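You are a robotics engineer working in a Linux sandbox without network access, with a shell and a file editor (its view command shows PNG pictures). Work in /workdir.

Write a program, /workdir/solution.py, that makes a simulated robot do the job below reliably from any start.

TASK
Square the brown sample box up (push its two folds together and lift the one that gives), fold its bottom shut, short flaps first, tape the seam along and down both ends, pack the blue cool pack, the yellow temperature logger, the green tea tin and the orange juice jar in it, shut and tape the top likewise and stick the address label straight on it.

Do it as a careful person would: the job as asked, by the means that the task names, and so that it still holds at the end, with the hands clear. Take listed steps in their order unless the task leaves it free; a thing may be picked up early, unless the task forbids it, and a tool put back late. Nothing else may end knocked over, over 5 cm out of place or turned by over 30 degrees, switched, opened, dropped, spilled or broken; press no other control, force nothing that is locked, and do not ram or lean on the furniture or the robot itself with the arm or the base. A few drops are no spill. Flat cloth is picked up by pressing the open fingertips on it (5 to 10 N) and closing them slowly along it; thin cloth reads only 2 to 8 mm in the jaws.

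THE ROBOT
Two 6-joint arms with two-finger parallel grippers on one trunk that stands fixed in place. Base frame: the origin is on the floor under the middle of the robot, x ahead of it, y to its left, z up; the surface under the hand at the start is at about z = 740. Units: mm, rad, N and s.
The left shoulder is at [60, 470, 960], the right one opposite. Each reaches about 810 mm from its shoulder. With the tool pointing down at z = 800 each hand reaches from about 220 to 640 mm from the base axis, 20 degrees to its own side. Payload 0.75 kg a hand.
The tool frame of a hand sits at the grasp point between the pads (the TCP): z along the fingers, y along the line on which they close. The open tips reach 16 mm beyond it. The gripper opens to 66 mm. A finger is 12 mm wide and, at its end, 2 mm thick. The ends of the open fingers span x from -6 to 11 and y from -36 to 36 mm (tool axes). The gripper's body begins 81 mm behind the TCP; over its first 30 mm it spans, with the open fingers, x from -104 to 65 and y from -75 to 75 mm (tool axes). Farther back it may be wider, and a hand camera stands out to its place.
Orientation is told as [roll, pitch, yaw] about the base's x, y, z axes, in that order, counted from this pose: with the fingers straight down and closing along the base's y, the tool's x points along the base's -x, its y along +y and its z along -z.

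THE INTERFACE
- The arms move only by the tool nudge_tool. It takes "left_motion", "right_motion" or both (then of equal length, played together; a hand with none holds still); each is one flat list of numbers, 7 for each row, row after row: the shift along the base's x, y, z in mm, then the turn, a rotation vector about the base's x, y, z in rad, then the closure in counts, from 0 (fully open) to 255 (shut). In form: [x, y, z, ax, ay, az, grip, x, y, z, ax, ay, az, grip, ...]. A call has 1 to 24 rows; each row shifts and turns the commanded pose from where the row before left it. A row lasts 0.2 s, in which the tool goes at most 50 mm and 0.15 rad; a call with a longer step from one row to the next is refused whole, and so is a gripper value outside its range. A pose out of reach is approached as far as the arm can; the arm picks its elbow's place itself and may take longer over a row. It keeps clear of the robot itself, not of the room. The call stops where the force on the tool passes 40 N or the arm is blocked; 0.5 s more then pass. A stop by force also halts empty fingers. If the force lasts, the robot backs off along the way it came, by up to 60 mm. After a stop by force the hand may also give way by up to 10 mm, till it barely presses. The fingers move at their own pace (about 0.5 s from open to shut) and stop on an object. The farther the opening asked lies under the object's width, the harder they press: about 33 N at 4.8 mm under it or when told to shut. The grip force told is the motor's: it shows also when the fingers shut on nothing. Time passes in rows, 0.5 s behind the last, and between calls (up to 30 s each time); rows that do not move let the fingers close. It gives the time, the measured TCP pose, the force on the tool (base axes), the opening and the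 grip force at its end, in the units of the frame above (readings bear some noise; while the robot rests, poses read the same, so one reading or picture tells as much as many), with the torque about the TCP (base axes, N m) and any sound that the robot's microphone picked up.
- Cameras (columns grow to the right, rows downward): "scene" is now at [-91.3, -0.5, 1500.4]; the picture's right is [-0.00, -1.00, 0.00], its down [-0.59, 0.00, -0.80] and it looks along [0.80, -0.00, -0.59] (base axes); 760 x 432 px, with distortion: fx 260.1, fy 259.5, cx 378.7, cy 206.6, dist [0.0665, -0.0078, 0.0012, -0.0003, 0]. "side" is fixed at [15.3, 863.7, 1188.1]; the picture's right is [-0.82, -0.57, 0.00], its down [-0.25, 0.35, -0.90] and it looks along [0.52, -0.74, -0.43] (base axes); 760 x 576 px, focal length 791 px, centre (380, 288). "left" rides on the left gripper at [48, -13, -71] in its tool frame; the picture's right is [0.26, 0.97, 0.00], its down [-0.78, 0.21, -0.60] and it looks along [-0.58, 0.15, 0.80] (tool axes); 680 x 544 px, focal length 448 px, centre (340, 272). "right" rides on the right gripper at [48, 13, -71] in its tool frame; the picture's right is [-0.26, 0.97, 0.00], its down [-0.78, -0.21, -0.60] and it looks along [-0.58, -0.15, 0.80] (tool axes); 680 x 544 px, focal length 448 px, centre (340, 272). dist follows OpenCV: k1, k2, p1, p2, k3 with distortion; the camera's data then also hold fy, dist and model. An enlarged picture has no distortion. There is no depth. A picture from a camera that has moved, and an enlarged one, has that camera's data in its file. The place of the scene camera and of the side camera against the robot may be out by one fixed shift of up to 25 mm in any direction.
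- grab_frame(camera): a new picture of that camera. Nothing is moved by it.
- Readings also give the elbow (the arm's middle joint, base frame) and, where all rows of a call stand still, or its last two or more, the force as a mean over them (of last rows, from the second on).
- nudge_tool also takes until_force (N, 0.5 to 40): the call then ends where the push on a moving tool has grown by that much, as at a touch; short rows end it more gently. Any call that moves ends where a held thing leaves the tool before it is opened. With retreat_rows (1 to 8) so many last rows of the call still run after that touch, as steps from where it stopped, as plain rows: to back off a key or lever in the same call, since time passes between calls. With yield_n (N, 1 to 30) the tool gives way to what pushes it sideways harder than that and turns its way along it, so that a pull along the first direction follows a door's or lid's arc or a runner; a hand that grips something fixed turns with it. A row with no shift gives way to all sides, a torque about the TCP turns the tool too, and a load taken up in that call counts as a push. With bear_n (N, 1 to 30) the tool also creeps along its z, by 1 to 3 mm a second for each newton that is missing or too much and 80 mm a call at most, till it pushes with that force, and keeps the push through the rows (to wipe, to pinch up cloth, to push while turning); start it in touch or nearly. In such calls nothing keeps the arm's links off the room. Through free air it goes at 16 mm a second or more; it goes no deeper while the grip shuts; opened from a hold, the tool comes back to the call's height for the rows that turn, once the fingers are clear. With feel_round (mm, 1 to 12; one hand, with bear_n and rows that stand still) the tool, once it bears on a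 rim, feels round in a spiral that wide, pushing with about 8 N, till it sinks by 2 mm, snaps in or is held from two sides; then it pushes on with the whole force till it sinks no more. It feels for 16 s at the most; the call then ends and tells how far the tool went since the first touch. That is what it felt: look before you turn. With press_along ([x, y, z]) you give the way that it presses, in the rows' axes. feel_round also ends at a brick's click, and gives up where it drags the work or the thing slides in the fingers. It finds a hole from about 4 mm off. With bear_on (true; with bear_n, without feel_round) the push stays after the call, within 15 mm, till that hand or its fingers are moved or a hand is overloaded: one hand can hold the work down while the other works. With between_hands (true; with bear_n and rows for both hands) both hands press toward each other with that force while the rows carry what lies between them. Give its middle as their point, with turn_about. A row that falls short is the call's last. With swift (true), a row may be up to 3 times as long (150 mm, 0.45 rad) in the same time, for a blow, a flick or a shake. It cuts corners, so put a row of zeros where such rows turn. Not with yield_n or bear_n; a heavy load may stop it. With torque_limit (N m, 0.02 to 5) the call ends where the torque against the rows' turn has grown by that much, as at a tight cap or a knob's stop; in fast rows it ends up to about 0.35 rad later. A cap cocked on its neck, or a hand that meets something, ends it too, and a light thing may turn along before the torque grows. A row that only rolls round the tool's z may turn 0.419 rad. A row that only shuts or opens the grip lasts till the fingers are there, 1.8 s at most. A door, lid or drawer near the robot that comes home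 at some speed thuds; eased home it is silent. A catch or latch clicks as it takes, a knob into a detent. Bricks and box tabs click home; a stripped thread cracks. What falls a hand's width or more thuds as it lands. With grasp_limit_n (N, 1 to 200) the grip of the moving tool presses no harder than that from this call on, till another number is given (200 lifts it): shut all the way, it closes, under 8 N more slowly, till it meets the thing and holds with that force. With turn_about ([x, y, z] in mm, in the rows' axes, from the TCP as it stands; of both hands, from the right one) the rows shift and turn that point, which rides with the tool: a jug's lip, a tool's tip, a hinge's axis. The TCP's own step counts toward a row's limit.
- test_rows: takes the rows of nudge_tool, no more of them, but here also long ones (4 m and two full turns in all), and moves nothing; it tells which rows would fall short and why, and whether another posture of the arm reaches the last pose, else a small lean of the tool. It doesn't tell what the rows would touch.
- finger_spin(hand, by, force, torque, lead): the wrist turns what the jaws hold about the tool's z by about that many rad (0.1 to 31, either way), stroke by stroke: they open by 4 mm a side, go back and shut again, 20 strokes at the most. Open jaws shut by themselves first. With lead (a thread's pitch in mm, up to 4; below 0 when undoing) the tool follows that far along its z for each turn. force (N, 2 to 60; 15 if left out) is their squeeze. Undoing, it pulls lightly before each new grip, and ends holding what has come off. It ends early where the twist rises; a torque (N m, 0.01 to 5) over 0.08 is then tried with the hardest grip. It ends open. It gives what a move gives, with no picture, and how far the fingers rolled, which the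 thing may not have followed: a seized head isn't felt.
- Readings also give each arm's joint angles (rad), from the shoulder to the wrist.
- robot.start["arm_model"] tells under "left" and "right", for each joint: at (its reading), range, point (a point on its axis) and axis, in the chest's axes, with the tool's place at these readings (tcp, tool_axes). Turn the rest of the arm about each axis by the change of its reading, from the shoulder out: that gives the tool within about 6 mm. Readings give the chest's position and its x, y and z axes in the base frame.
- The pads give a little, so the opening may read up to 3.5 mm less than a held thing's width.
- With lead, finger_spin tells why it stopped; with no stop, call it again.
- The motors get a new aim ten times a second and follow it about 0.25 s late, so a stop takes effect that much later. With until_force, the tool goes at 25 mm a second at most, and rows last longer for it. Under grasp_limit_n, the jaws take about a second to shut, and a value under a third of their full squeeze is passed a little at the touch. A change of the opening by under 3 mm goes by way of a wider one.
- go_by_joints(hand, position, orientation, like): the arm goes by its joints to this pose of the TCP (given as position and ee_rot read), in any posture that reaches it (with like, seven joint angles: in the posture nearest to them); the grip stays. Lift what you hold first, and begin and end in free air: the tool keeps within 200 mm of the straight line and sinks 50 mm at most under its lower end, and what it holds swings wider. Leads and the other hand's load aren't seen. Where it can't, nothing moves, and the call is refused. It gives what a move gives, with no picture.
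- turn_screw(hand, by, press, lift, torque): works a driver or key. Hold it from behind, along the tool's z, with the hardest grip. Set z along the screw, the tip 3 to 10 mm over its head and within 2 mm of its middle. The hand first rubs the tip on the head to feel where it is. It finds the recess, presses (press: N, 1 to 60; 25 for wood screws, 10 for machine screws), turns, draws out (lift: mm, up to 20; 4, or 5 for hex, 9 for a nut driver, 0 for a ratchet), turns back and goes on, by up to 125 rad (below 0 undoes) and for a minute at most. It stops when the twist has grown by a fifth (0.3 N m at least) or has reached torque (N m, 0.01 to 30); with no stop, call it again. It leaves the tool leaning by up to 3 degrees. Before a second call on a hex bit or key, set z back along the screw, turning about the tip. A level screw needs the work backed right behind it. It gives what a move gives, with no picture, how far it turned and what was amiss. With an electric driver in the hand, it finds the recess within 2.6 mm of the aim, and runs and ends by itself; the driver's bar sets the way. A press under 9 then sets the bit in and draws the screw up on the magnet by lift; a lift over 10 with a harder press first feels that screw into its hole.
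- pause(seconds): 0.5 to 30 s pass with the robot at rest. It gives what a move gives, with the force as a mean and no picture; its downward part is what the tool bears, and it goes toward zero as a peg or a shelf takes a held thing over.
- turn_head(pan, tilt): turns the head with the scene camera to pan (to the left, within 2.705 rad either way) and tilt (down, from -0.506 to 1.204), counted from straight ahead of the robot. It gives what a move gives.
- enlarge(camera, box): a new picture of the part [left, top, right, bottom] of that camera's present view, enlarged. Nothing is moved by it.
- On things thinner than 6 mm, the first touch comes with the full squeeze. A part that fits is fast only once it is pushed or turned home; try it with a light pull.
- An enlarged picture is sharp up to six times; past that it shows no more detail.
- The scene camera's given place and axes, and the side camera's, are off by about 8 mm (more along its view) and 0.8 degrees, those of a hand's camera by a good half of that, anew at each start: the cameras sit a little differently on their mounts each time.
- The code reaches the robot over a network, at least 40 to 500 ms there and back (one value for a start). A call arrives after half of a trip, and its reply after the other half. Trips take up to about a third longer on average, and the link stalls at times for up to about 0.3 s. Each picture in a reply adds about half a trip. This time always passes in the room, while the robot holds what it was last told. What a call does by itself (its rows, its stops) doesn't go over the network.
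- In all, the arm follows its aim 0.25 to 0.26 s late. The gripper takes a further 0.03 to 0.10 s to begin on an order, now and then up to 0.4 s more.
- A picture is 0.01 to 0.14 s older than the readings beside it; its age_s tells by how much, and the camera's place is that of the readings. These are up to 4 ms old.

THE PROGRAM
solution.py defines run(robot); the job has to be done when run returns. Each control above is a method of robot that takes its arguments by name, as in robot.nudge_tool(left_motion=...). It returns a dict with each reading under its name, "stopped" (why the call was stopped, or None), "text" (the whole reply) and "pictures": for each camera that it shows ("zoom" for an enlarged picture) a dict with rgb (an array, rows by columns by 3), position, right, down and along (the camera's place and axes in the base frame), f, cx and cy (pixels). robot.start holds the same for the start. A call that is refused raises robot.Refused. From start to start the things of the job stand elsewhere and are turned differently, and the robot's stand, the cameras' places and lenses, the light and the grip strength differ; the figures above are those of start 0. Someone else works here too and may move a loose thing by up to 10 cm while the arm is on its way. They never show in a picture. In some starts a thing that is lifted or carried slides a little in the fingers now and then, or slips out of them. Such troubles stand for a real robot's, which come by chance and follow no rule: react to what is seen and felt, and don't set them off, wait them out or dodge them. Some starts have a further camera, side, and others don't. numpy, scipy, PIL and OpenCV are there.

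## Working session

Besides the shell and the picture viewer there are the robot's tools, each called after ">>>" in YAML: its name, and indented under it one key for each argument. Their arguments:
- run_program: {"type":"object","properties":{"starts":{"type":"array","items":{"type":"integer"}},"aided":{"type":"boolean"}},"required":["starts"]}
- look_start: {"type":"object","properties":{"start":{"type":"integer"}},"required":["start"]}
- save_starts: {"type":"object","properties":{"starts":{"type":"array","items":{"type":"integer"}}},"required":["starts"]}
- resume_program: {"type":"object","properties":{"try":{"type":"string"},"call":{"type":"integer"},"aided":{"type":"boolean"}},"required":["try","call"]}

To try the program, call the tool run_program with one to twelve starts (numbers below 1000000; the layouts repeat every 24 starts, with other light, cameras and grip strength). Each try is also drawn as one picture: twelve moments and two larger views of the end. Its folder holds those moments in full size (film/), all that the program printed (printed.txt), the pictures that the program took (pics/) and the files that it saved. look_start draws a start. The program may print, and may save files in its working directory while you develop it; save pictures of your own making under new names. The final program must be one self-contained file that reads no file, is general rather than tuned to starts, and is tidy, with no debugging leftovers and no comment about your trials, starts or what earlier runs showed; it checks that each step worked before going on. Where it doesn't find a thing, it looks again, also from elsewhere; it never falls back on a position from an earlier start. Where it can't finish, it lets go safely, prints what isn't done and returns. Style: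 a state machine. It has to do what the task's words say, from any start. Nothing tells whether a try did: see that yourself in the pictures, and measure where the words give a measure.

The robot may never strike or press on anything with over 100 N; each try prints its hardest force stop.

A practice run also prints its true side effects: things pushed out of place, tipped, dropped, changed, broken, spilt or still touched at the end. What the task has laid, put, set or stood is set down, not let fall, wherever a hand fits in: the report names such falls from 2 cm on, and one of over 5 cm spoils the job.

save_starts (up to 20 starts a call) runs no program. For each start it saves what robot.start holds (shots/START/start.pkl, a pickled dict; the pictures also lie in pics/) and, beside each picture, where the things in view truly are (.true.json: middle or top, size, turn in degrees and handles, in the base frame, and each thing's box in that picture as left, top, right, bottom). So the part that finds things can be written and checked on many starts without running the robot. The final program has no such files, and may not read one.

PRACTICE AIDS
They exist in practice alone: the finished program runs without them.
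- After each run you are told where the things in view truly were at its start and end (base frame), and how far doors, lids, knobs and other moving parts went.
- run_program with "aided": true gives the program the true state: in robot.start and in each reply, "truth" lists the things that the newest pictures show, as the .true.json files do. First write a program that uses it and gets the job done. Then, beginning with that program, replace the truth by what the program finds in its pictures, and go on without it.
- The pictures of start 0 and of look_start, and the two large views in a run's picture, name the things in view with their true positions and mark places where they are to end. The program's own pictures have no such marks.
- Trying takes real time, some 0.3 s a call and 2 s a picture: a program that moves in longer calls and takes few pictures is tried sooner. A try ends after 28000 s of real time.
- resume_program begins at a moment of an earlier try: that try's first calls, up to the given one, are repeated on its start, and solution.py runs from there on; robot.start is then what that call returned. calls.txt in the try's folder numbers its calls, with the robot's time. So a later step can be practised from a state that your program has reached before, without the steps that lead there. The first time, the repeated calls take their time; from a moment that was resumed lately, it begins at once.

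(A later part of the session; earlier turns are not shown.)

```bash
cd /workdir && cat src/60_job.py
```

```text
# ---------------------------------------------------------------- looking, taking and carrying

OUT_OF_PLACE = 35.0


class Bench:
    """What is known of the things on the table, and the handling that several steps of the job share."""

    def __init__(self, robot):
        self.rig = Rig(robot)
        self.left, self.right = self.arms = self.rig.arms
        self.box, self.gun, self.label, self.goods = Box(), TapeGun(), Label(), goods()
        self.loose = [*self.goods, self.gun, self.label]
        self.signs = []
        self.held = None
        self.packed = 0             # so many of the goods are in the box
        self.table_edge = 0.0       # the table reaches at least as near as this

    def neighbours(self, but=None):
        return [block for thing in self.loose if thing is not but and thing.frame is not None for block in thing.blocks()] + self.signs

    def clearance(self, poses, blocks):
        """How far a hand at these poses stays from some blocks."""
        centres = np.vstack([place(T, HAND_BALLS[:, :3]) for T in poses])
        radii = np.tile(HAND_BALLS[:, 3], len(poses))
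        return min(((block.distance(centres) - radii).min() for block in blocks), default=100.0)

    def masked(self, view, thing):
        """Marks where the other things are in a picture, so that they are not taken for this one."""
        mask = np.zeros(view.rgb.shape[:2], np.uint8)
        for other in (self.box, self.gun, self.goods[-1]):
            if other is not thing and other in (self.box, *self.loose) and other.frame is not None:
                for part in other.parts(other.shape):
                    points = place(inverse(view.pose) @ other.frame, part)
                    if points[:, 2].min() > 20:
                        paint(mask, view.pixels(points), 1)
        view.shaded = cv2.dilate(mask, np.ones((5, 5), np.uint8)) > 0
        return view

    def close_up(self, points, margin=35):
        return self.rig.head_view(np.vstack([points + margin * way for way in (X, Y, -X, -Y)]))

    def search_views(self):
        """Pictures of the table: from the head, again with the hands out of the way, then from the hands."""
        yield table_view(self.rig)
        self.hands_away()
        yield table_view(self.rig)
        for arm in self.arms:
            for x, y in ((330, 330), (290, 580), (440, 470), (380, 170)):
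                self.swing({arm: shift(x, arm.sign * y, 1060) @ DOWN})
                yield self.rig.hand_view(arm)
            self.swing({arm: rest_pose(arm)})

    def glance(self, thing, arm=None):
        """Measures a thing near where it was, with a hand's camera or else the head's; gives whether it is there."""
        if arm and self.accept(thing, thing.track(self.masked(self.rig.hand_view(arm), thing))):
            return True
        return self.accept(thing, thing.track(self.masked(self.close_up(thing.points()), thing)))

    def search(self, thing):
        for view in self.search_views():
            if self.accept(thing, thing.spot(self.masked(view, thing))):
                self.glance(thing)
                return
        raise Trouble("I cannot find the " + thing.name)

    def see(self, thing):
        if thing.frame is None or not self.glance(thing):
            self.search(thing)

    def finds_in_place(self, thing, goals, arm=None):
        """Brings hands to their goals and measures a thing again; gives whether it has stayed where it was."""
        before = thing.frame
        self.swing(goals)
        if not self.glance(thing, arm):
            self.search(thing)
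            self.swing(goals)
        return thing.off(before) < 15

    @staticmethod
    def accept(thing, fit):
        agreement, frame, shape = fit
        if agreement > thing.enough:
            thing.shape = shape
            thing.frame = on_table(*frame[:2, 3], wrap(heading(frame[:, 0]) - 10, thing.period) + 10)
        return agreement > thing.enough

    def look_from(self, arm, eyes, target):
        """A picture of a place by a hand's camera, from that one of the points which the arm reaches best."""
        paths = [[aim(eye, target - eye, X + Y) @ turn(Z, roll) @ turn(X, -10) @ inverse(arm.mount)]
                 for eye in eyes for roll in range(0, 360, 30)]
        self.swing({arm: max(paths, key=lambda path: arm.ease(path)[0] - 0.05 * path[0][2, 2])})
        return self.rig.hand_view(arm)

    def swing(self, goals):
        self.rig.obstacles = self.signs + ([] if self.box.frame is None else self.box.blocks())
        self.rig.swing(goals)

    def hands_away(self):
        self.swing({arm: rest_pose(arm) for arm in self.arms})

    def approach(self, path_for, arms=None):
        """Brings hands to the starts of their paths, and lays these out anew from where the box then stands."""
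        def paths():
            return {arm: path_for(arm.sign) for arm in arms or self.arms}

        for _ in range(3):
            if self.finds_in_place(self.box, paths()):
                return paths()
        raise Trouble("the box does not stay where I saw it")

    def follow(self, paths, first, last=None, **options):
        self.rig.move({arm: path[first:last] for arm, path in paths.items()}, **options)

    def carry(self, course, station, opening=24):
        """Takes the box by its end walls between both hands, along a course to a station."""
        def path_for(sign):
            holds = course(self.box, sign, station)
            (first, before), (last, after) = [(B @ shift(0, sign * 22, 0) @ hold, B @ shift(0, sign * 40, 0) @ hold)
                                              for B, hold in (holds[0], holds[-1])]
            return [raised(before, 60), first, *(B @ hold for B, hold in holds), last, raised(after, 60)]

        def inward(i):
            line = unit(place(paths[self.right][i], TIP) - place(paths[self.left][i], TIP))
            return {arm: arm.sign * 8.5 * line for arm in self.arms}

        self.left.opening = self.right.opening = opening
        paths = self.approach(path_for)
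        self.follow(paths, 1, 2, free=True)
        self.rig.settle(*self.arms, within=2.5)
        self.follow(paths, 2, 3, speed=40)
        self.rig.press(inward(2))
        for i in range(3, len(paths[self.left]) - 2):
            if np.linalg.norm(place(self.left.now, TIP) - place(self.right.now, TIP)) < 2 * END - 7:
                raise Trouble("the box is not between my hands")
            self.left.push, self.right.push = inward(i).values()
            self.follow(paths, i, i + 1, speed=80, rest=0)
        self.rig.press({arm: np.zeros(3) for arm in self.arms})
        self.box.frame = station
        self.follow(paths, -2, speed=70)

    def handiness(self, arm, thing, poses):
        """How well a hand gets at a thing along a path, the third pose of which is the grip."""
        ease, off_box = arm.ease(poses)[0], self.clearance(finely(poses[:4]), Thing.blocks(self.box))
        wants = [300 * (ease - 0.05), self.clearance(poses[1:3], self.neighbours(thing)) - 8, 2 * (off_box - 10), (off_box - 35) / 10,
                 BASE_PLATE.distance(place(poses[2], -150 * Z)) - 65]
        return ease + np.minimum(wants, 0).sum()

    def pick(self, arm, thing, seats, grips, width, opening, way_up=straight_up, then=()):
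        """Grips a thing on the table. Of the ways it may be seated in the grips, the handiest is taken."""
        def path(frame, seat, grip):
            T = frame @ seat @ grip
            look = arm.within_reach(raised(T @ shift(20, 0, -70), 30))
            return [look, T @ shift(0, 0, -40), T, *way_up(T), *(later @ grip for later in then)]

        def handiest(frame):
            return max(((self.handiness(arm, thing, path(frame, seat, grip)) - 100 * (1 - seat[2, 2]) - rank * (thing is not self.label),
                         seat, grip) for seat in seats for rank, grip in enumerate(grips)), key=lambda option: option[0])

        self.see(thing)
        for attempt in range(4):
            for _ in range(2):
                if thing in self.goods[:2] and handiest(thing.frame)[0] < -9:
                    self.draw_aside(arm, thing, lambda frame: handiest(frame)[0])
            _, seat, grip = handiest(thing.frame)
            arm.opening, frame = opening, thing.frame
            if not self.finds_in_place(thing, {arm: path(frame, seat, grip)}, arm):
                continue
            frame = thing.frame @ turn(Z, round(heading((inverse(thing.frame) @ frame)[:, 0]) / thing.period) * thing.period)
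            look, before, there = path(frame, seat, grip)[:3]
            self.rig.move({arm: before}, free=True)
            self.rig.settle(arm, within=2.5)
            if attempt > 1 or thing.shows_in(self.masked(self.rig.hand_view(arm), thing)):
                break
            self.rig.move({arm: look}, free=True)
            self.see(thing)
        else:
            raise Trouble("the %s does not stay where I saw it" % thing.name)
        self.rig.move({arm: there}, speed=60)
        self.rig.jaws({arm: 0}, 5)
        if abs(arm.width - width) > 5:
            self.rig.jaws({arm: opening})
            raise Trouble("I did not get hold of the " + thing.name)
        miss = step(np.eye(4), inverse(there) @ arm.now) * (1, 0, 1, 0, 1, 0)       # the jaws take up the rest
        self.held = Hold(arm, thing, grip @ stepped(np.eye(4), miss), way_up(there), width)
        if thing.way_home is None or not thing.astray and thing.off(thing.way_home[0]) > OUT_OF_PLACE:
            thing.way_home = [T @ inverse(grip) for T in (there, *way_up(there))]
        self.loose.remove(thing)

    def draw_aside(self, arm, thing, merit):
        """Slides a flat thing that is hard to get at to a better place, with the fingertips on top of it."""
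        def room_round(way):
            return min(block.distance(thing.points() + way).min() for block in self.neighbours(thing) + self.box.blocks())

        ways = [length * vec(cos(angle), sin(angle), 0) for length in (45, 90) for angle in range(0, 360, 30)]
        ways = [way for way in ways if min(room_round(way / 2), room_round(way)) > min(room_round(0) - 2, 12)
                and (thing.points() + way)[:, 0].min() > self.table_edge]
        if not ways:
            return
        way = max(ways, key=lambda way: merit(pose(way) @ thing.frame) - np.linalg.norm(way) / 100)
        top = vec(*thing.frame[:2, 3], thing.points()[:, 2].max() + 3)
        outward = unit((top - arm.shoulder) * (1, 1, 0))
        T = tips(pose(top), (0, 0, 0), outward - Z, np.cross(Z, outward))
        arm.opening = 22
        self.swing({arm: [raised(T, 90), T, pose(way) @ T]})
        self.rig.move({arm: T}, speed=70)
        self.rig.press({arm: -4 * Z})
        self.rig.move({arm: pose(way) @ T}, speed=40)
        arm.push = np.zeros(3)
        self.rig.move({arm: [raised(arm.goal, 20), arm.within_reach(raised(arm.goal, 90))]})
        thing.frame = pose(way) @ thing.frame
        self.see(thing)

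    def lift(self, weight, more_balls=()):
        hold = self.held
        balls = np.array([*((*part.mean(0), np.ptp(part, axis=0).max() / 2) for part in hold.thing.solids), *more_balls])
        balls[:, :3] = place(inverse(hold.grip), balls[:, :3])
        hold.arm.load, hold.arm.load_balls = (weight, balls[:len(hold.thing.solids), :3].mean(0)), balls
        self.rig.move({hold.arm: hold.way_up}, speed=80, rate=25)
        hold.check()

    def see_gun_in_hand(self):
        """Measures how the gun sits in the fingers, in which it may have slid or swivelled; gives whether it is seen."""
        hold, arm, fits = self.held, self.held.arm, []
        guesses = [arm.now @ turn(Y, swivel) @ inverse(hold.first_grip) @ shift(slide, 0, 0) for swivel in (-4, -15, -27) for slide in (0, 25)]
        view = self.close_up(np.vstack([place(guess, np.vstack(self.gun.solids)) for guess in guesses]), 20)
        for guess in guesses:
            agreement, frame, _ = self.gun.handle.fit([view], guess, IN_HAND, (24, 14, 8, 4))
            more, frame, _ = self.gun.fit([view], frame, IN_HAND, (14, 8, 4))
            fits.append(((agreement + more) / 2, frame))
        agreement, frame = max(fits, key=lambda fit: fit[0])
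        if agreement > 0.55:
            hold.grip = inverse(frame) @ arm.now
        return agreement > 0.55

    def set_down(self, T):
        """Lowers the hand with the held thing to this pose, and lets the thing go."""
        hold, arm = self.held, self.held.arm
        self.rig.move({arm: raised(T, -1.5)}, speed=50, rate=25)
        hold.check()
        self.unload()
        self.rig.jaws({arm: min(arm.width + 14, OPENING)})
        self.rig.move({arm: T @ shift(0, 0, -35)}, speed=60)

    def unload(self):
        self.held = None
        for arm in self.arms:
            arm.load, arm.load_balls, arm.push_point = (0.0, np.zeros(3)), np.zeros((0, 4)), TIP

    def put_back(self):
        """Takes the held thing back the way it came."""
        arm, thing = self.held.arm, self.held.thing
        grip = pose(self.held.grip[:3, 3], self.held.first_grip[:3, :3])
        way = [pose(5 * unit((arm.shoulder - T[:3, 3]) * (1, 1, 0))) @ T @ grip for T in thing.way_home]
        self.swing({arm: way[::-1]})
        self.rig.move({arm: way[:0:-1]}, speed=80, rate=25)
        self.set_down(way[0])
        thing.frame = on_table(*thing.way_home[0][:2, 3], heading(thing.way_home[0][:, 0]))
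        self.mislay(thing)
        self.rig.move({arm: arm.within_reach(raised(way[0] @ shift(0, 0, -70), 30))})

    def lay_down(self):
        """Lowers the held thing where it is till it touches, and lets it go."""
        arm = self.held.arm
        with suppress(Trouble):
            self.rig.move({arm: raised(arm.goal, TABLE + 30 - arm.goal[2, 3])}, speed=25, until_force=6)
        self.mislay(self.held.thing)
        self.unload()
        self.rig.jaws({arm: OPENING})

    def mislay(self, thing):
        thing.astray = True
        if thing not in self.loose:
            self.loose.append(thing)

    def station(self, slanted=False):
        """A place for the upright box that both hands reach and that has room round it. For taping it stands aslant."""
        def merit(frame):
            free = min((block.distance(place(frame, 10 * Z)) for block in self.neighbours()), default=300)
            taping = gun_at(frame @ inverse(self.box.frame) @ self.box.top, *TAPING_COURSE[1]) @ GUN_GRIP
            wants = [free - 185, frame[0, 3] - self.table_edge - SIDE, slanted and self.clearance([taping], self.neighbours(self.gun)) / 2 - 6]
            return np.minimum(wants, 0).sum() - 0.3 * np.linalg.norm(frame[:2, 3] - best)

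        packing = self.box.stage == "top" and self.packed < len(self.goods)
        best = vec(366, 40) if packing else vec(356, -40) if slanted else vec(376, 10)
        return max((on_table(x, y, slanted * (57 + 0.08 * y)) for x in range(356, 397, 10) for y in range(-50, 51, 10)), key=merit)

    def bring_box(self, slack=22, slanted=False):
        """Sees to it that the upright box stands at its station."""
< truncated lines 290-616 >
...r slope in range(self.first_slope(), 115, -8):
            self.roll((-160, -40, slope), free=True)
            if right.trail()[2] < 12:
                break
        rig.settle(right, within=2.5)
        self.held.width = right.width
        self.roll((-OFF_END, -40, slope), speed=40)
        rig.press({right: 7 * box.top[:3, 0]})
        height = self.roll_on((3 - OFF_END, 0, slope + 10), (0, 1), -12, push=(7, 0))[1]
        self.roll((-OFF_END, max(height, 28), slope - 8), (-OFF_END, 28, 105), speed=50)
        along = self.roll_on((-103, 28, 88), (1, 0), -111)[0]
        self.roll((along, 12, 85), push=(0, -5), speed=30)
        self.roll((-70, 12, 85), push=(1, -5), speed=50)
        self.roll((-15, 12, 80), push=(1, -5), speed=50)
        self.held.grip = shift(14 - self.roller()[1], 0, 0) @ self.held.grip    # the box's top tells where the roller is
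        left.push = np.zeros(3)
        rig.move({left: [raised(left.goal, 40), shift(0, 80, 110) @ left.goal]}, speed=80)
        self.swing({left: [beside_seam(box.top, height) for height in (50, 0)]})
        rig.move({left: beside_seam(box.top, 4)}, speed=50)
        rig.press({left: -12 * Z})
        self.roll_on((128, 12, 66), (1, 0), 113, push=(0, -5))
        slope = self.last_slope()
        height = self.roll_on((OFF_END + 5, 12, slope - 10), (0, -1), -13, free=True)[1]
        self.roll((OFF_END - 1, height, slope - 10), speed=30)
        rig.press({right: -7 * box.top[:3, 0], left: 3 * box.top[:3, 0] - 14 * Z})
        self.roll((OFF_END - 5, height - 30, slope), push=(-7, 0), speed=40)
        self.roll((OFF_END - 3, height - 30, 58), push=(-4, 0))
        self.roll((OFF_END + 25, -25, 58), (175, 60, 65), (150, 100, 75), speed=70)
        left.push = np.zeros(3)
        rig.move({left: shift(0, 40, 90) @ left.goal})
        return "return_gun"

    def return_gun(self):
        if self.held:
            self.put_back()
        self.hands_away()
        self.box.shape[1:3] = 80
        self.see(self.box)
        if self.tries() < 4:
            self.see(self.gun)
            self.gun.astray = self.gun.off(self.gun.way_home[0]) > OUT_OF_PLACE
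        return "fetch_gun" if self.gun.astray and self.tries() < 3 else "check_tape"

    def fetch_gun(self):
        self.lift_gun()
        return "return_gun"

    def taped_along(self):
        """Sees at which places the seam on top, and then the near end wall, are taped."""
        view = self.close_up(self.box.points())
        return (tape_contrast(view, self.box.top, range(-110, 111, 20)) > 0.15,
                tape_contrast(view, self.box.end_wall(0), (12, 31, 50)) > 0.15)

    def check_tape(self):
        """The tape is to run all along the seam and well down both ends."""
        box = self.box
        if self.taped_along()[0].mean() < 0.5:
            raise Trouble("the seam is not taped")
        box.shape[:], box.play[:] = 90, 0
        self.see(box)
        seam, near = self.taped_along()
        eyes = place(box.top, [(-270, 130, 100), (-230, 150, 100), (-260, 70, 120)])
        far = tape_contrast(self.look_from(self.right, eyes, place(box.end_wall(180), 25 * X)), box.end_wall(180), (12, 31, 50)) > 0.15
        self.hands_away()
        depth = 3 if self.tries() == 1 else 2
        if not all([*seam, *near[:depth], *far[:depth]]):
            raise Trouble("the tape has gaps")
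        self.to_do.pop(0)
        return "turn_over" if box.stage == "bottom" else "take_label"

    def turn_over(self):
        self.bring_box()
        self.carry(turning_over, self.station())
        return "check_turned"

    def check_turned(self):
        self.hands_away()
        self.see(self.box)
        if self.taped_along()[0].mean() > 0.7:
            return "turn_over"
        self.box.stage, self.box.shape, self.box.play = "top", vec(90, 0, 0, 0, 0), vec(4, 5, 5, 5, 5)
        self.see(self.box)
        return "spread_flaps"

    def spread_flaps(self):
        """Bends the long flaps outward to let the hand in."""
        box = self.box
        self.bring_box(60)
        self.left.opening = self.right.opening = 0
        paths = self.approach(lambda sign: [raised(inside_long_flap(box.centre, sign, 10), 70)]
                              + [inside_long_flap(box.centre, sign, angle) for angle in range(10, -81, -10)])
        self.follow(paths, 1, 2, free=True)
        self.follow(paths, 2, speed=60)
        self.rig.move({arm: path[:2:-1] + path[:1] for arm, path in paths.items()}, speed=90)
        box.shape[1:3], box.play[1:3] = -30, 20
        self.hands_away()
        self.see(box)
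        return "pack" if box.stage == "top" and self.packed < len(self.goods) else "fold_short_flaps"

    def pack(self):
        box, left = self.box, self.left
        thing, (across, height, yaw, *how, width, weight) = self.goods[self.packed], PACKING[self.packed]

        def spot(over=0.0, spread=1.0):
            return box.centre @ shift(across * spread, 0, FLOOR + height + over) @ turn(Z, yaw)

        def sinks(over, spread):
            self.rig.move({left: spot(over, spread) @ grip}, speed=50)
            return left.now[2, 3] < left.goal[2, 3] + 8

        if left.ease([spot(over) @ item_grip(*how) for over in (130, -5)])[0] < 0.1:
            self.bring_box(15)
            self.hands_away()
        self.pick(left, thing, [turn(Z, angle) for angle in range(0, 360, thing.period)], [item_grip(*how)], width, OPENING)
        self.lift(weight)
        grip = self.held.grip
        self.approach(lambda sign: [shift(0, 70, 0) @ spot(195 - height) @ grip, spot() @ grip], [left])
        above = spot(75, 0.85) @ grip
        self.rig.move({left: [shift(0, 15, 55) @ above, above]}, free=True)
        self.rig.settle(left)
        for spread in (1, 1.08, 1.16):
            self.rig.move({left: [raised(left.goal, max(spot(55)[2, 3] - (left.goal @ inverse(grip))[2, 3], 0)), spot(55, spread) @ grip]}, speed=50)
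            if sinks(28, spread) and sinks(10, spread):
                break
        else:
            raise Trouble("the %s does not go down into the box" % thing.name)
        self.set_down(spot(0, spread) @ grip)
        self.rig.move({left: [shift(0, 15, 100) @ left.goal, shift(0, 70, 180) @ left.goal]})
        return "check_packed"

    def check_packed(self):
        thing, centre = self.goods[self.packed], self.box.centre
        self.left.opening = OPENING
        views = (self.look_from(self.left, place(centre, [(x, y, 300) for y in (30, 70)]), place(centre, (x, 0, FLOOR))) for x in (0, -50, 50))
        if not any(areas_in_box(view, centre)[self.packed] > 300 for view in views):
            self.mislay(thing)
            raise Trouble("the %s is not in the box" % thing.name)
        self.loose = [other for other in self.loose if other is not thing]
        self.packed += 1
        self.to_do.pop(0)
        return "pack" if self.packed < len(self.goods) else "fold_short_flaps"

    def set_upright(self):
        """Stands a vessel up that has fallen over. One that cannot be gripped from its top is first laid another way round."""
        def merit(frame):
            poses = [frame @ grip for grip in [held.grip] + ([] if from_top else grips[:1])]
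            return min(self.handiness(left, thing, [raised(T, 110), T @ shift(0, 0, -40), T]) for T in poses)

        left, thing, (*_, width, weight) = self.left, self.goods[self.packed], PACKING[self.packed]
        self.see(thing)
        if len(thing.stances()) > 1:
            views = self.close_up(thing.points()), self.look_from(left, thing.frame[:3, 3] + [(0, 70, 290), (-80, 70, 280)], thing.frame[:3, 3])
            self.accept(thing, thing.spot(*(self.masked(view, thing) for view in views)))
            self.hands_away()
        if not thing.shape.any():
            return "pack"
        grips = [shift(4, 0, 0) @ item_grip(28, lean) @ turn(Z, roll)
                 for lean, roll in ((38, 180), (53, 0), (85, 0), (85, 180), (120, 0), (135, 180))]
        thing.way_home = None
        self.pick(left, thing, [thing.seat(thing.shape)], grips, width, OPENING)
        self.lift(weight)
        held, from_top = self.held, self.held.grip[2, 2] < -0.4
        homes = [other.way_home[0] for other in self.goods if other.way_home]
        home = max((on_table(*T[:2, 3], yaw) @ (np.eye(4) if from_top else thing.seat(thing.shape))
                    for T in homes for yaw in range(0, 360, 30)), key=merit)
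        thing.way_home, thing.shape = [home, *straight_up(home)], thing.shape * (not from_top)
        self.put_back()
        thing.way_home = None
        self.hands_away()
        return "set_upright"

    def label_spot(self, height=0.0):
        """Where the label is aimed: it lands a little short and turned."""
        return self.box.centre @ LABEL_PLACE @ shift(2, 6, height) @ turn(Z, 2)

    def on_label(self, x, y, height):
        return tips(self.label_spot() @ shift(x, y, height) @ turn(Z, 20), (0, 0, 0), (0, -cos(52), -sin(52)), X)

    def take_label(self):
        label = self.label
        if heading(self.box.frame[:, 0]) > 57:          # the right wrist would be straight over the box
            self.carry(shifting, on_table(*self.box.frame[:2, 3], 46))
            self.hands_away()
        self.pick(self.right, label, [np.eye(4)], [label_grip(bearing) for bearing in (45, 60, 75, 90)], 4, 44,
                  then=[self.label_spot(over - LABEL_HEIGHT) for over in (110, 0)])
        self.rig.move({self.right: [label.frame @ shift(-back, 0, up) @ self.held.grip for back, up in ((15, 15), (30, 130))]}, speed=50)
        return "lay_label"

    def label_askew(self):
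        """How far the hanging label has turned in the fingers, as the left hand's camera sees it."""
        hand, grip = self.right.now, self.held.grip
        guess = hand @ turn(X, 35, TIP) @ inverse(grip) @ turn(Y, 12, grip[:3, 3])
        agreement, frame, _ = self.label.fit([self.rig.hand_view(self.left)], guess, (16, 12, 6, 6, 10, 15), (24, 16, 10, 6, 4))
        slant = np.interp(heading(grip[:, 2]), (45, 60, 90), (13, 11, 0))       # of its short sides, when it hangs from a corner
        askew = wrap(heading(frame[:, 1]) - heading((hand @ inverse(grip))[:, 1])) - slant
        return askew if agreement > 0.7 and 3 < abs(askew) < 25 else 0.0

    def lay_label(self):
        """Lowers the label on the box, pins it with the left hand and draws the right fingers out."""
        rig, left, right = self.rig, self.left, self.right
        grip = shift(0, 0, -LABEL_HEIGHT) @ self.held.grip
        left.opening = 50
        self.approach(lambda sign: [self.on_label(-70, 85, 115), self.on_label(20, 5, 0)] if sign > 0
                      else [self.label_spot(over) @ grip for over in (110, 0)])
        if self.glance(self.label):
            raise Slip("the label has stayed on its feeder")
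        rig.move({right: self.label_spot(100) @ grip}, free=True)
        grip = turn(Z, -0.75 * self.label_askew(), grip[:3, 3]) @ grip
        rig.move({right: self.label_spot(90) @ grip}, free=True)
        rig.settle(right)
        self.unload()
        rig.move({right: self.label_spot(4) @ grip}, speed=40)
        rig.move({left: [self.on_label(20, 5, 30), self.on_label(20, 5, 4)]}, speed=70)
        rig.press({left: -10 * Z})
        rig.jaws({right: 10}, 5)
        rig.move({right: pose(-55 * unit(right.goal[:3, 2] * (1, 1, 0))) @ right.goal}, speed=30)
        rig.move({right: raised(right.goal, 90)})
        self.swing({right: rest_pose(right)})
        for x, y in ((-20, -22), (-20, 22), (20, 22), (20, -22)):
            left.push = np.zeros(3)
            rig.move({left: [raised(left.goal, 25), self.on_label(x, y, 25), self.on_label(x, y, 4)]}, speed=70)
            rig.press({left: -7 * Z})
        left.push = np.zeros(3)
        rig.move({left: raised(left.goal, 80)})
        return "check_label"

    def check_label(self):
        if self.held:
            return "lay_label"
        self.hands_away()
        self.see(self.box)
        guess = self.box.centre @ LABEL_PLACE @ shift(0, 0, -LABEL_HEIGHT)
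        agreement, frame, _ = self.label.fit([self.close_up(self.box.points(), 0)], guess, reaches=(30, 16, 8, 4))
        if agreement < 0.5:
            self.mislay(self.label)
            raise Trouble("the label is not on the box")
        if abs(heading((inverse(guess) @ frame)[:, 0])) < 8:
            self.to_do.pop(0)
        return "finish"

    def finish(self):
        if self.to_do:
            self.let_go()
        if self.held:
            self.attempt(self.lay_down)
            self.let_go()
        if self.gun.astray and not (self.attempt(self.glance, self.gun) and self.gun.off(self.gun.way_home[0]) < OUT_OF_PLACE):
            self.to_do.append("put the tape gun back in its place")
        print("Not done: " + ", ".join(self.to_do) if self.to_do else "The parcel is done.")
        return "done"

    def ease_off(self, arm):
        """Takes a hand off what it touches and up."""
        away = -2 * arm.push
        if self.held and self.held.arm is arm and self.held.thing is self.gun:
            away = 15 * unit((arm.goal - self.box.frame)[:3, 3] * (1, 1, 0))
        if not (self.held and self.held.arm is arm):
            arm.opening = min(arm.width + 10, OPENING)
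        back, arm.push = pose(away) @ arm.goal, np.zeros(3)
        self.rig.move({arm: [back, arm.within_reach(raised(back, np.clip(1040 - back[2, 3], 70, 170)))]}, speed=70)

    def let_go(self):
        """Eases the hands off, puts back what is held, save the sticky label, and takes the hands out of the way."""
        for arm in self.arms[::-1]:
            self.attempt(self.ease_off, arm)
        if self.held and self.held.thing is not self.label:
            self.attempt(self.put_back)
        if not self.held:
            self.attempt(self.hands_away)

    def attempt(self, action, *arguments):
        """Gives what the action gives, or None if it runs into trouble."""
        try:
            return action(*arguments)
        except (Trouble, ValueError, LookupError, cv2.error) as trouble:
            print("Trouble in %s: %s" % (action.__name__, trouble))
            if isinstance(trouble, Slip) and self.held:
                self.mislay(self.held.thing)
                self.unload()
            return None

    def tries(self):
        """How often the present state has been entered for the present step of the job."""
        return self.visits[self.state, len(self.to_do)]

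    def advance(self):
        """Runs the present state and goes on to the next."""
        self.visits[self.state, len(self.to_do)] += 1
        if self.tries() > 7:
            self.state = "finish"
        following = self.attempt(getattr(self, self.state))
        if following is None:
            self.let_go()
        self.state = following or FALLBACK.get(self.state, self.state)


def run(robot):
    job = Job(robot)
    while job.state != "done":
        job.advance()
```

```bash
cd /workdir && sed -n 288,620p src/60_job.py
```

```text
    def bring_box(self, slack=22, slanted=False):
        """Sees to it that the upright box stands at its station."""
        for leeway in (1, 1, 1.3, 1.7, 2.2):
            self.see(self.box)
            station = self.station(slanted)
            off = inverse(station) @ self.box.frame
            if np.linalg.norm(off[:3, 3]) < slack * leeway and abs(heading(off[:, 0])) < (5 if slanted else 7) * leeway:
                return
            lag = self.packed * heading(off[:, 0]) / 50             # the filled box trails the hands that turn it
            self.carry(shifting, shift(2.5 * lag, 2 * lag, 0) @ station @ turn(Z, -1.25 * lag))
        raise Trouble("I cannot bring the box to its place")


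class Hold:
    """A thing in a hand: the tool's pose in the thing's frame, and the hand's way up from where it took the thing."""

    def __init__(self, arm, thing, grip, way_up, width):
        self.arm, self.thing, self.way_up, self.width = arm, thing, way_up, width
        self.grip = self.first_grip = grip

    def has_stayed(self, slide, swivel):
        """Whether the thing has moved in the fingers by less than so many mm and degrees."""
        change = step(self.first_grip, self.grip)
        return np.linalg.norm(change[:3]) < slide and np.degrees(np.linalg.norm(change[3:])) < swivel

    def check(self):
        if self.arm.width < self.width - 8:
            raise Slip("the %s slipped out of my fingers" % self.thing.name)


# ---------------------------------------------------------------- the job

PACKING = (                     # place across the box, height over its floor, yaw; grip height and lean; width, weight
    (-5, 0, 90, 21, 20, 54, 1.4), (-5, 24, 90, 20, 20, 40, 0.6), (60, -3, 165, 26, 30, 54, 0.8), (-66, -3, 0, 33, 24, 44, 1.2))
TAPING_COURSE = ((-180, 20, 125), (-160, -40, 148), (-130, 4, 158), (-110, 12, 88), (0, 12, 80), (128, 12, 66), (137, 0, 0), (130, -38, 12))
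LABEL_PLACE = shift(-45, 0, TOP) @ turn(Z, -90)
STEPS = ("square the box up", "shut and tape its bottom", *("pack the " + thing.name for thing in goods()),
         "shut and tape its top", "stick the label on straight")
FALLBACK = {                    # where the job is taken up after trouble in a state, if not in the same one
    "square_up": "check_stance", "stand_up": "check_stance", "fold_long_flaps": "fold_short_flaps",
    "take_gun": "hold_shut", "check_gun": "hold_shut", "tape": "return_gun", "fetch_gun": "return_gun",
    "check_tape": "hold_shut", "turn_over": "check_turned", "pack": "check_packed", "check_packed": "set_upright",
    "set_upright": "check_packed", "lay_label": "check_label", "check_label": "take_label", "finish": "done"}


class Job(Bench):
    """The state machine: each state is a method that gives the name of the next."""

    def __init__(self, robot):
        super().__init__(robot)
        self.state = "survey"
        self.to_do = list(STEPS)
        self.visits = Counter()
        self.site = None            # where the box is to lie once it is square

    def survey(self):
        self.hands_away()
        self.rig.face_table()
        flat = next((flat for flat in map(spot_flat_box, self.search_views()) if flat is not None), None)
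        if flat is None:
            raise Trouble("I cannot find the flat box")
        self.box.frame = calibrate(self.rig, flat) @ shift(0, WIDTH / 2, 0)
        view = table_view(self.rig)
        self.signs = spot_signs(view)
        for thing in self.loose[::-1]:
            if not self.accept(thing, thing.spot(self.masked(view, thing))):
                self.see(thing)
        self.table_edge = min(self.box.points()[:, 0].min() + 15, *(thing.points()[:, 0].min() for thing in self.loose))
        return "make_room"

    def squaring_merit(self, frame):
        """How well both hands get at the flat box if it lies in this frame."""
        box = Box()
        box.frame, box.shape = frame @ shift(0, -SLIDE, 0), vec(86, 0, 0, 0, 0)
        merits = [2 * (19 - abs(heading(frame[:, 0])))]
        for arm in self.arms:
            poses = [on_fold(frame, arm.sign, 2, 5), on_fold(frame, arm.sign, 42), on_fold(box.frame, arm.sign, 90)]
            poses += [raised(poses[0], 100), raised(box.centre @ shift(0, arm.sign * 40, 0) @ on_end(arm.sign, 0, 60, 28), 80)]
            poses += [on_fold(box.frame, -1, angle) for angle in (108, 132) if arm is self.right]
            merits += [self.clearance(poses, self.neighbours()) - 3, 2 * (self.clearance(poses, [BASE_PLATE]) - 8),
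                       poses[0][0, 3] - self.table_edge - 60,
                       min(590 - np.linalg.norm(place(T, -HAND * Z) - arm.shoulder) for T in poses)]
        return np.minimum(merits, 0).sum()

    def make_room(self):
        """Slides the flat box to where there is room for the fingers beside its folds."""
        def room_round(frame):
            return min(block.distance(place(frame, outline)).min() for block in self.neighbours())

        self.box.shape[0], self.box.play[0] = 2, 0
        self.see(self.box)
        start, outline = self.box.frame, flat_box_edges(False).points[::3] - WIDTH / 2 * Y
        middle, yaw = place(start, (0, -WIDTH / 2, 0)), heading(start[:, 0])
        least, best = min(room_round(start) - 2, 5), (self.squaring_merit(start) + 3, None)
        for x, y, angle in itertools.product(range(-120, 61, 20), range(-50, 51, 10), (0, -yaw / 3, -yaw * 2 / 3, -6, 6)):
            effort, frame = 0.03 * np.hypot(x, y) + 0.1 * abs(angle), shift(x, y, 0) @ turn(Z, angle, middle) @ start
            if -effort > best[0] and place(frame, outline)[:, 0].min() > min(190, self.table_edge - 20) and min(map(room_round, between(start, frame, 3))) > least:
                best = max(best, (self.squaring_merit(frame) - effort, frame), key=lambda pair: pair[0])
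        if best[1] is not None:
            self.left.opening = self.right.opening = 50
            paths = self.approach(lambda sign: [on_flat_box(self.box.frame, sign, 100), on_flat_box(self.box.frame, sign),
                                                on_flat_box(best[1], sign), on_flat_box(best[1], sign, 100)])
            self.follow(paths, 1, 2, speed=80)
            self.rig.press({arm: -4 * Z for arm in self.arms})
            self.follow(paths, 2, 3, speed=50, rate=15)
            self.rig.press({arm: np.zeros(3) for arm in self.arms})
            self.follow(paths, 3)
            self.box.frame = best[1]
            self.see(self.box)
        self.site = self.box.frame @ shift(0, -SLIDE, 0)
        return "square_up"

    def open_corners(self, angle, force, down, speed, over=0.0, slide=0.0):
        """Lifts the right fold till the corners stand at this angle, while both hands push the folds together."""
        box, along = self.box, self.box.frame[:3, 1]
        self.left.push = -force * along - down * Z
        self.right.push = force * along - min(angle / 10, 3) * Z
        count = int(abs(angle - box.shape[0]) / 3) + 1
        stops = [(box.frame @ shift(0, -way, 0), corner) for way, corner in np.linspace((0, box.shape[0]), (slide, angle), count + 1)[1:]]
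        self.rig.move({arm: [raised(on_fold(frame, arm.sign, corner), over * (arm is self.right)) for frame, corner in stops]
                       for arm in self.arms}, speed=speed)
        box.frame, box.shape[0] = stops[-1]

    def take_folds(self, over=0.0):
        """Sets the fingertips against both folds of the lying box, the right one so much higher."""
        box = self.box
        back = 5 + box.shape[0] / 6
        paths = self.approach(lambda sign: [raised(on_fold(box.frame, sign, box.shape[0], back), height) for height in (100, 14, 0)])
        self.follow(paths, 1, 2, speed=70, free=True)
        self.rig.settle(*self.arms, within=2.5)
        self.left.push = -3 * Z
        self.rig.move({arm: raised(path[2], over * (arm is self.right)) for arm, path in paths.items()}, speed=30)
        box.frame = box.frame @ shift(0, back, 0)
        self.rig.move({self.right: raised(on_fold(box.frame, -1, box.shape[0], -2), over)}, speed=30)
        return paths

    def open_flat_box(self):
        """Squeezes the flat box and lifts its right fold, till that gives."""
        def span():
            return np.linalg.norm(place(left.now, TIP) - place(right.now, (4, -33, 8)))

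        box, left, right = self.box, self.left, self.right
        for over in (0, 0, 8, 0, 6, 0, 10, 0):        # pushing level with the fold loosens a box that stays flat
            paths = self.take_folds(over)
            self.rig.press({left: -19 * box.frame[:3, 1] - 4 * Z, right: 20 * box.frame[:3, 1] - 1.5 * Z})
            flat = span()
            self.open_corners(12, 20, 4, 15, over)
            self.open_corners(30, 12, 2, 25, over)
            if span() < flat - 4 and not over:
                return
            self.open_corners(2, 3, 2, 40, over)
            left.push = right.push = np.zeros(3)
            self.rig.move({arm: path[::-1] for arm, path in paths.items()}, speed=70)
        raise Trouble("the box stays flat")

    def square_up(self):
        box, rig, left, right = self.box, self.rig, self.left, self.right
        left.opening = right.opening = OPENING
        if box.shape[0] < 20:
            box.shape[0] = 2
            self.open_flat_box()
        else:
            self.take_folds()
        box.play[0] = 20
        self.open_corners(max(45, box.shape[0]), 4, 0, 50)
        self.open_corners(95, 2.5, 0, 50, slide=max(place(inverse(self.site), box.frame[:3, 3])[1], 0))
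        right.push = -3 * Z
        rig.move({right: raised(right.goal, -5)}, rest=2)
        left.push = np.zeros(3)
        rig.move({left: [pose(box.frame[:3, 1:3] @ way) @ left.goal for way in ((25, 25), (100, 100), (180, 160))]}, speed=80)
        rig.move({right: [on_fold(box.frame, -1, angle) for angle in range(104, 137, 4)]}, speed=60)
        rig.call("pause", seconds=6.5)              # held past square, the creases take a set
        right.push = np.zeros(3)
        rig.move({right: [on_right_wall(box.frame, angle) for angle in range(130, 75, -3)]}, speed=45)
        rig.move({right: [raised(on_right_wall(box.frame @ shift(0, -25, 0), 76), height) for height in (10, 70)]})
        box.shape[0] = 88
        self.see(box)
        if box.shape[0] < 73:
            raise Trouble("the box sprang back to %.0f degrees" % box.shape[0])
        return "stand_up"

    def stand_up(self):
        self.carry(standing_up, self.station(), 50)
        self.box.stage, self.box.shape, self.box.play = "bottom", vec(88, 0, 0, 0, 0), vec(10, 0, 0, 0, 0)
        return "check_stance"

    def check_stance(self):
        """Sees whether the open box lies flat, lies square or stands, and goes on from there."""
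        box, fits = self.box, []
        self.hands_away()
        view = self.masked(self.close_up(box.points(), 150), box)
        for box.stage in ("lying", "bottom"):
            box.shape, box.play = vec(88, 0, 0, 0, 0), vec(10 if box.stage == "bottom" else 20, 0, 0, 0, 0)
            fits.append((box.spot(view), box.stage, box.play))
        fit, box.stage, box.play = max(fits, key=lambda stance: stance[0][0])
        if not self.accept(box, fit):
            self.search(box)
        if box.stage == "bottom":
            self.to_do.pop(0)
            return "fold_short_flaps"
        return "stand_up" if box.shape[0] > 73 else "square_up" if box.shape[0] > 20 else "make_room"

    def fold_short_flaps(self):
        """Folds them far past level, so that they lie level once they have sprung back."""
        box = self.box
        self.bring_box(40)
        self.left.opening = self.right.opening = 20
        paths = self.approach(lambda sign: [raised(on_short_flap(box.centre, sign, -35), 50)]
                              + [on_short_flap(box.centre, sign, angle) for angle in range(-20, 171, 10)])
        self.follow(paths, 1, 2, free=True)
        self.follow(paths, 2, speed=70)
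        self.rig.move({arm: path[:11:-1] + [raised(path[10], 100)] for arm, path in paths.items()})
        box.shape[3:], box.play[3:] = 88, 0
        return "fold_long_flaps"

    def fold_long_flaps(self):
        box = self.box
        self.bring_box(slanted=True)
        view = self.masked(self.close_up(box.points(), 60), box)
        if max(box.stands_out(view, flap, 0) for flap in (3, 4)) > 0.7 and self.tries() < 3:
            raise Trouble("a short flap still stands up")
        self.left.opening = self.right.opening = 0
        angles = np.linspace(box.shape[1:3].min() - 18, 90, 14)
        paths = self.approach(lambda sign: [raised(on_long_flap(box.centre, sign, angles[0] - 20), 60)]
                              + [on_long_flap(box.centre, sign, angle) for angle in angles])
        self.follow(paths, 1, 2, free=True)
        for first, last in ((2, 10), (10, None)):
            self.follow(paths, first, last, speed=60)
            if max(np.linalg.norm(arm.trail()) for arm in self.arms) > 32:
                raise Trouble("a long flap does not go down")
        self.rig.press({arm: -7 * Z for arm in self.arms})
        self.left.push = self.right.push = np.zeros(3)
        self.rig.move({arm: path[:7:-1] + [raised(path[6], 70)] for arm, path in paths.items()}, speed=70)
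        box.shape[1:3], box.play[1:3] = 47, 20
        return "hold_shut"

    def hold_shut(self):
        box, left = self.box, self.left
        left.opening = OPENING
        self.swing({self.right: rest_pose(self.right)})
        paths = self.approach(lambda sign: [astride_seam(box.top, height) for height in (110, 80, 4)], [left])
        self.follow(paths, 1, 2, free=True)
        self.rig.settle(left)
        self.follow(paths, 2, speed=50)
        self.rig.press({left: -14 * Z})
        self.rig.press({left: -np.interp(np.linalg.norm(left.force), (26, 34), (14, 11)) * Z})      # well under the force stop
        box.shape[:], box.play[:] = 90, 0
        view = self.masked(self.close_up(box.points()), box)
        fit = box.track(view)
        if abs(left.trail()[2]) > 14 or not (fit[0] > 0.65 and self.accept(box, fit) or box.shows_in(view)):
            raise Trouble("the flaps are not shut under my hand")
        box.play[1:3] = 25
        return "take_gun"

    def lift_gun(self, then=()):
        def way_up(T):
            return max((on_edge(T, aside) for aside in (0, 10, 20, 30)),
                       key=lambda way: min(self.clearance([way[0], *between(*way[:2], 3)], self.neighbours(self.gun)), 14))

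        if not self.held:
            seats = [turn(X, lean, GUN_GRIP[:3, 3]) for lean in range(0, 19, 2)]
            self.pick(self.right, self.gun, seats, [GUN_GRIP @ turn(Y, tilt) for tilt in (0, 5, 10)], 22, 50, way_up, then)
            self.lift(4.3, [(*ROLLER - 15 * X, 35)])

    def take_gun(self):
        self.lift_gun([gun_at(self.box.top, *stop) for stop in TAPING_COURSE])
        return "check_gun"

    def check_gun(self):
        def course(grip):
            return [gun_at(self.box.top, *stop) @ grip for stop in TAPING_COURSE]

        def least_bend_of_wrist():
            return np.abs(self.right.track(finely(course(self.held.grip)), self.right.aim_joints)[:, 4]).min()

        self.swing({self.right: course(self.held.first_grip)})
        self.held.check()
        if (self.see_gun_in_hand() and self.held.has_stayed(14, 16) and least_bend_of_wrist() > 0.14) or self.tries() % 3 == 0:
            return "tape"
        self.put_back()
        return "take_gun"

    def roller(self, drooping=False):
        """Where the gun's roller is: along the seam and over it. A nose that is held back or droops pries the jaws apart."""
        grip, angle = self.held.grip, np.interp(self.right.width - self.held.width, (0.3, 0.7, 1.5, 4), (0, 4, 7, 14))
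        twisted = turn(Z, -angle if drooping else angle, grip[:3, 3])
        return place(inverse(self.box.top) @ self.right.now @ inverse(grip) @ twisted, ROLLER)[::2]

    def roll(self, *stops, push=(0, 0), **options):
        """Leads the roller through stops (along the seam, over it, the handle's slope), pushing along and up."""
        self.right.push = self.box.top[:3, ::2] @ push
        self.rig.move({self.right: [gun_at(self.box.top, *stop) @ self.held.grip for stop in stops]}, **options)
        self.held.check()
        if self.right.width > self.held.width + 5.5:
            raise Trouble("the tape gun is caught and pries my fingers open")

    def roll_on(self, stop, way, mark, **options):
        """Leads the roller to a stop and on along a way, till it has got to a mark in spite of what holds it back."""
        stop = np.array(stop, float)
        for _ in range(5):
            self.roll(stop, speed=40, **options)
            short = (mark - self.roller(drooping=stop[2] < 45)) @ way
            if short < 0:
                return stop
            stop[:2] += vec(*way) * (short + 3)
        raise Trouble("the tape gun is caught")

    def first_slope(self):
        """How flat the handle can lie at the far wall, where a sign may stand behind it or a thing under the hand."""
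        def has_room(slope):
            gun = gun_at(self.box.top, -160, -40, slope)
            return (all(sign.distance(place(gun, (-108, 0, 30))) > 35 for sign in self.signs)
                    and self.clearance([gun @ self.held.grip], self.neighbours()) > 0)

        return next(filter(has_room, range(148, 124, -2)), 124)

    def last_slope(self):
        """How flat the handle can lie at the near wall, where the robot keeps the hand off its plate."""
        def height_of_hand(slope):
            q = self.right.joints_for(gun_at(self.box.top, OFF_END, -42, slope) @ self.held.grip, self.right.aim_joints)
            return place(self.right.command_for(q, 0), -95 * Z)[2]

        return next((slope for slope in range(6, 30) if height_of_hand(slope) > 934), 30)

    def tape(self):
        box, rig, left, right = self.box, self.rig, self.left, self.right
        right.push_point = place(inverse(self.held.grip), ROLLER)
        box.frame = box.frame @ shift((4, 0, -4)[self.tries() % 3], 0, 0)       # a further strip is aimed a little aside
        for slope in range(self.first_slope(), 115, -8):
            self.roll((-160, -40, slope), free=True)
            if right.trail()[2] < 12:
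                break
        rig.settle(right, within=2.5)
```

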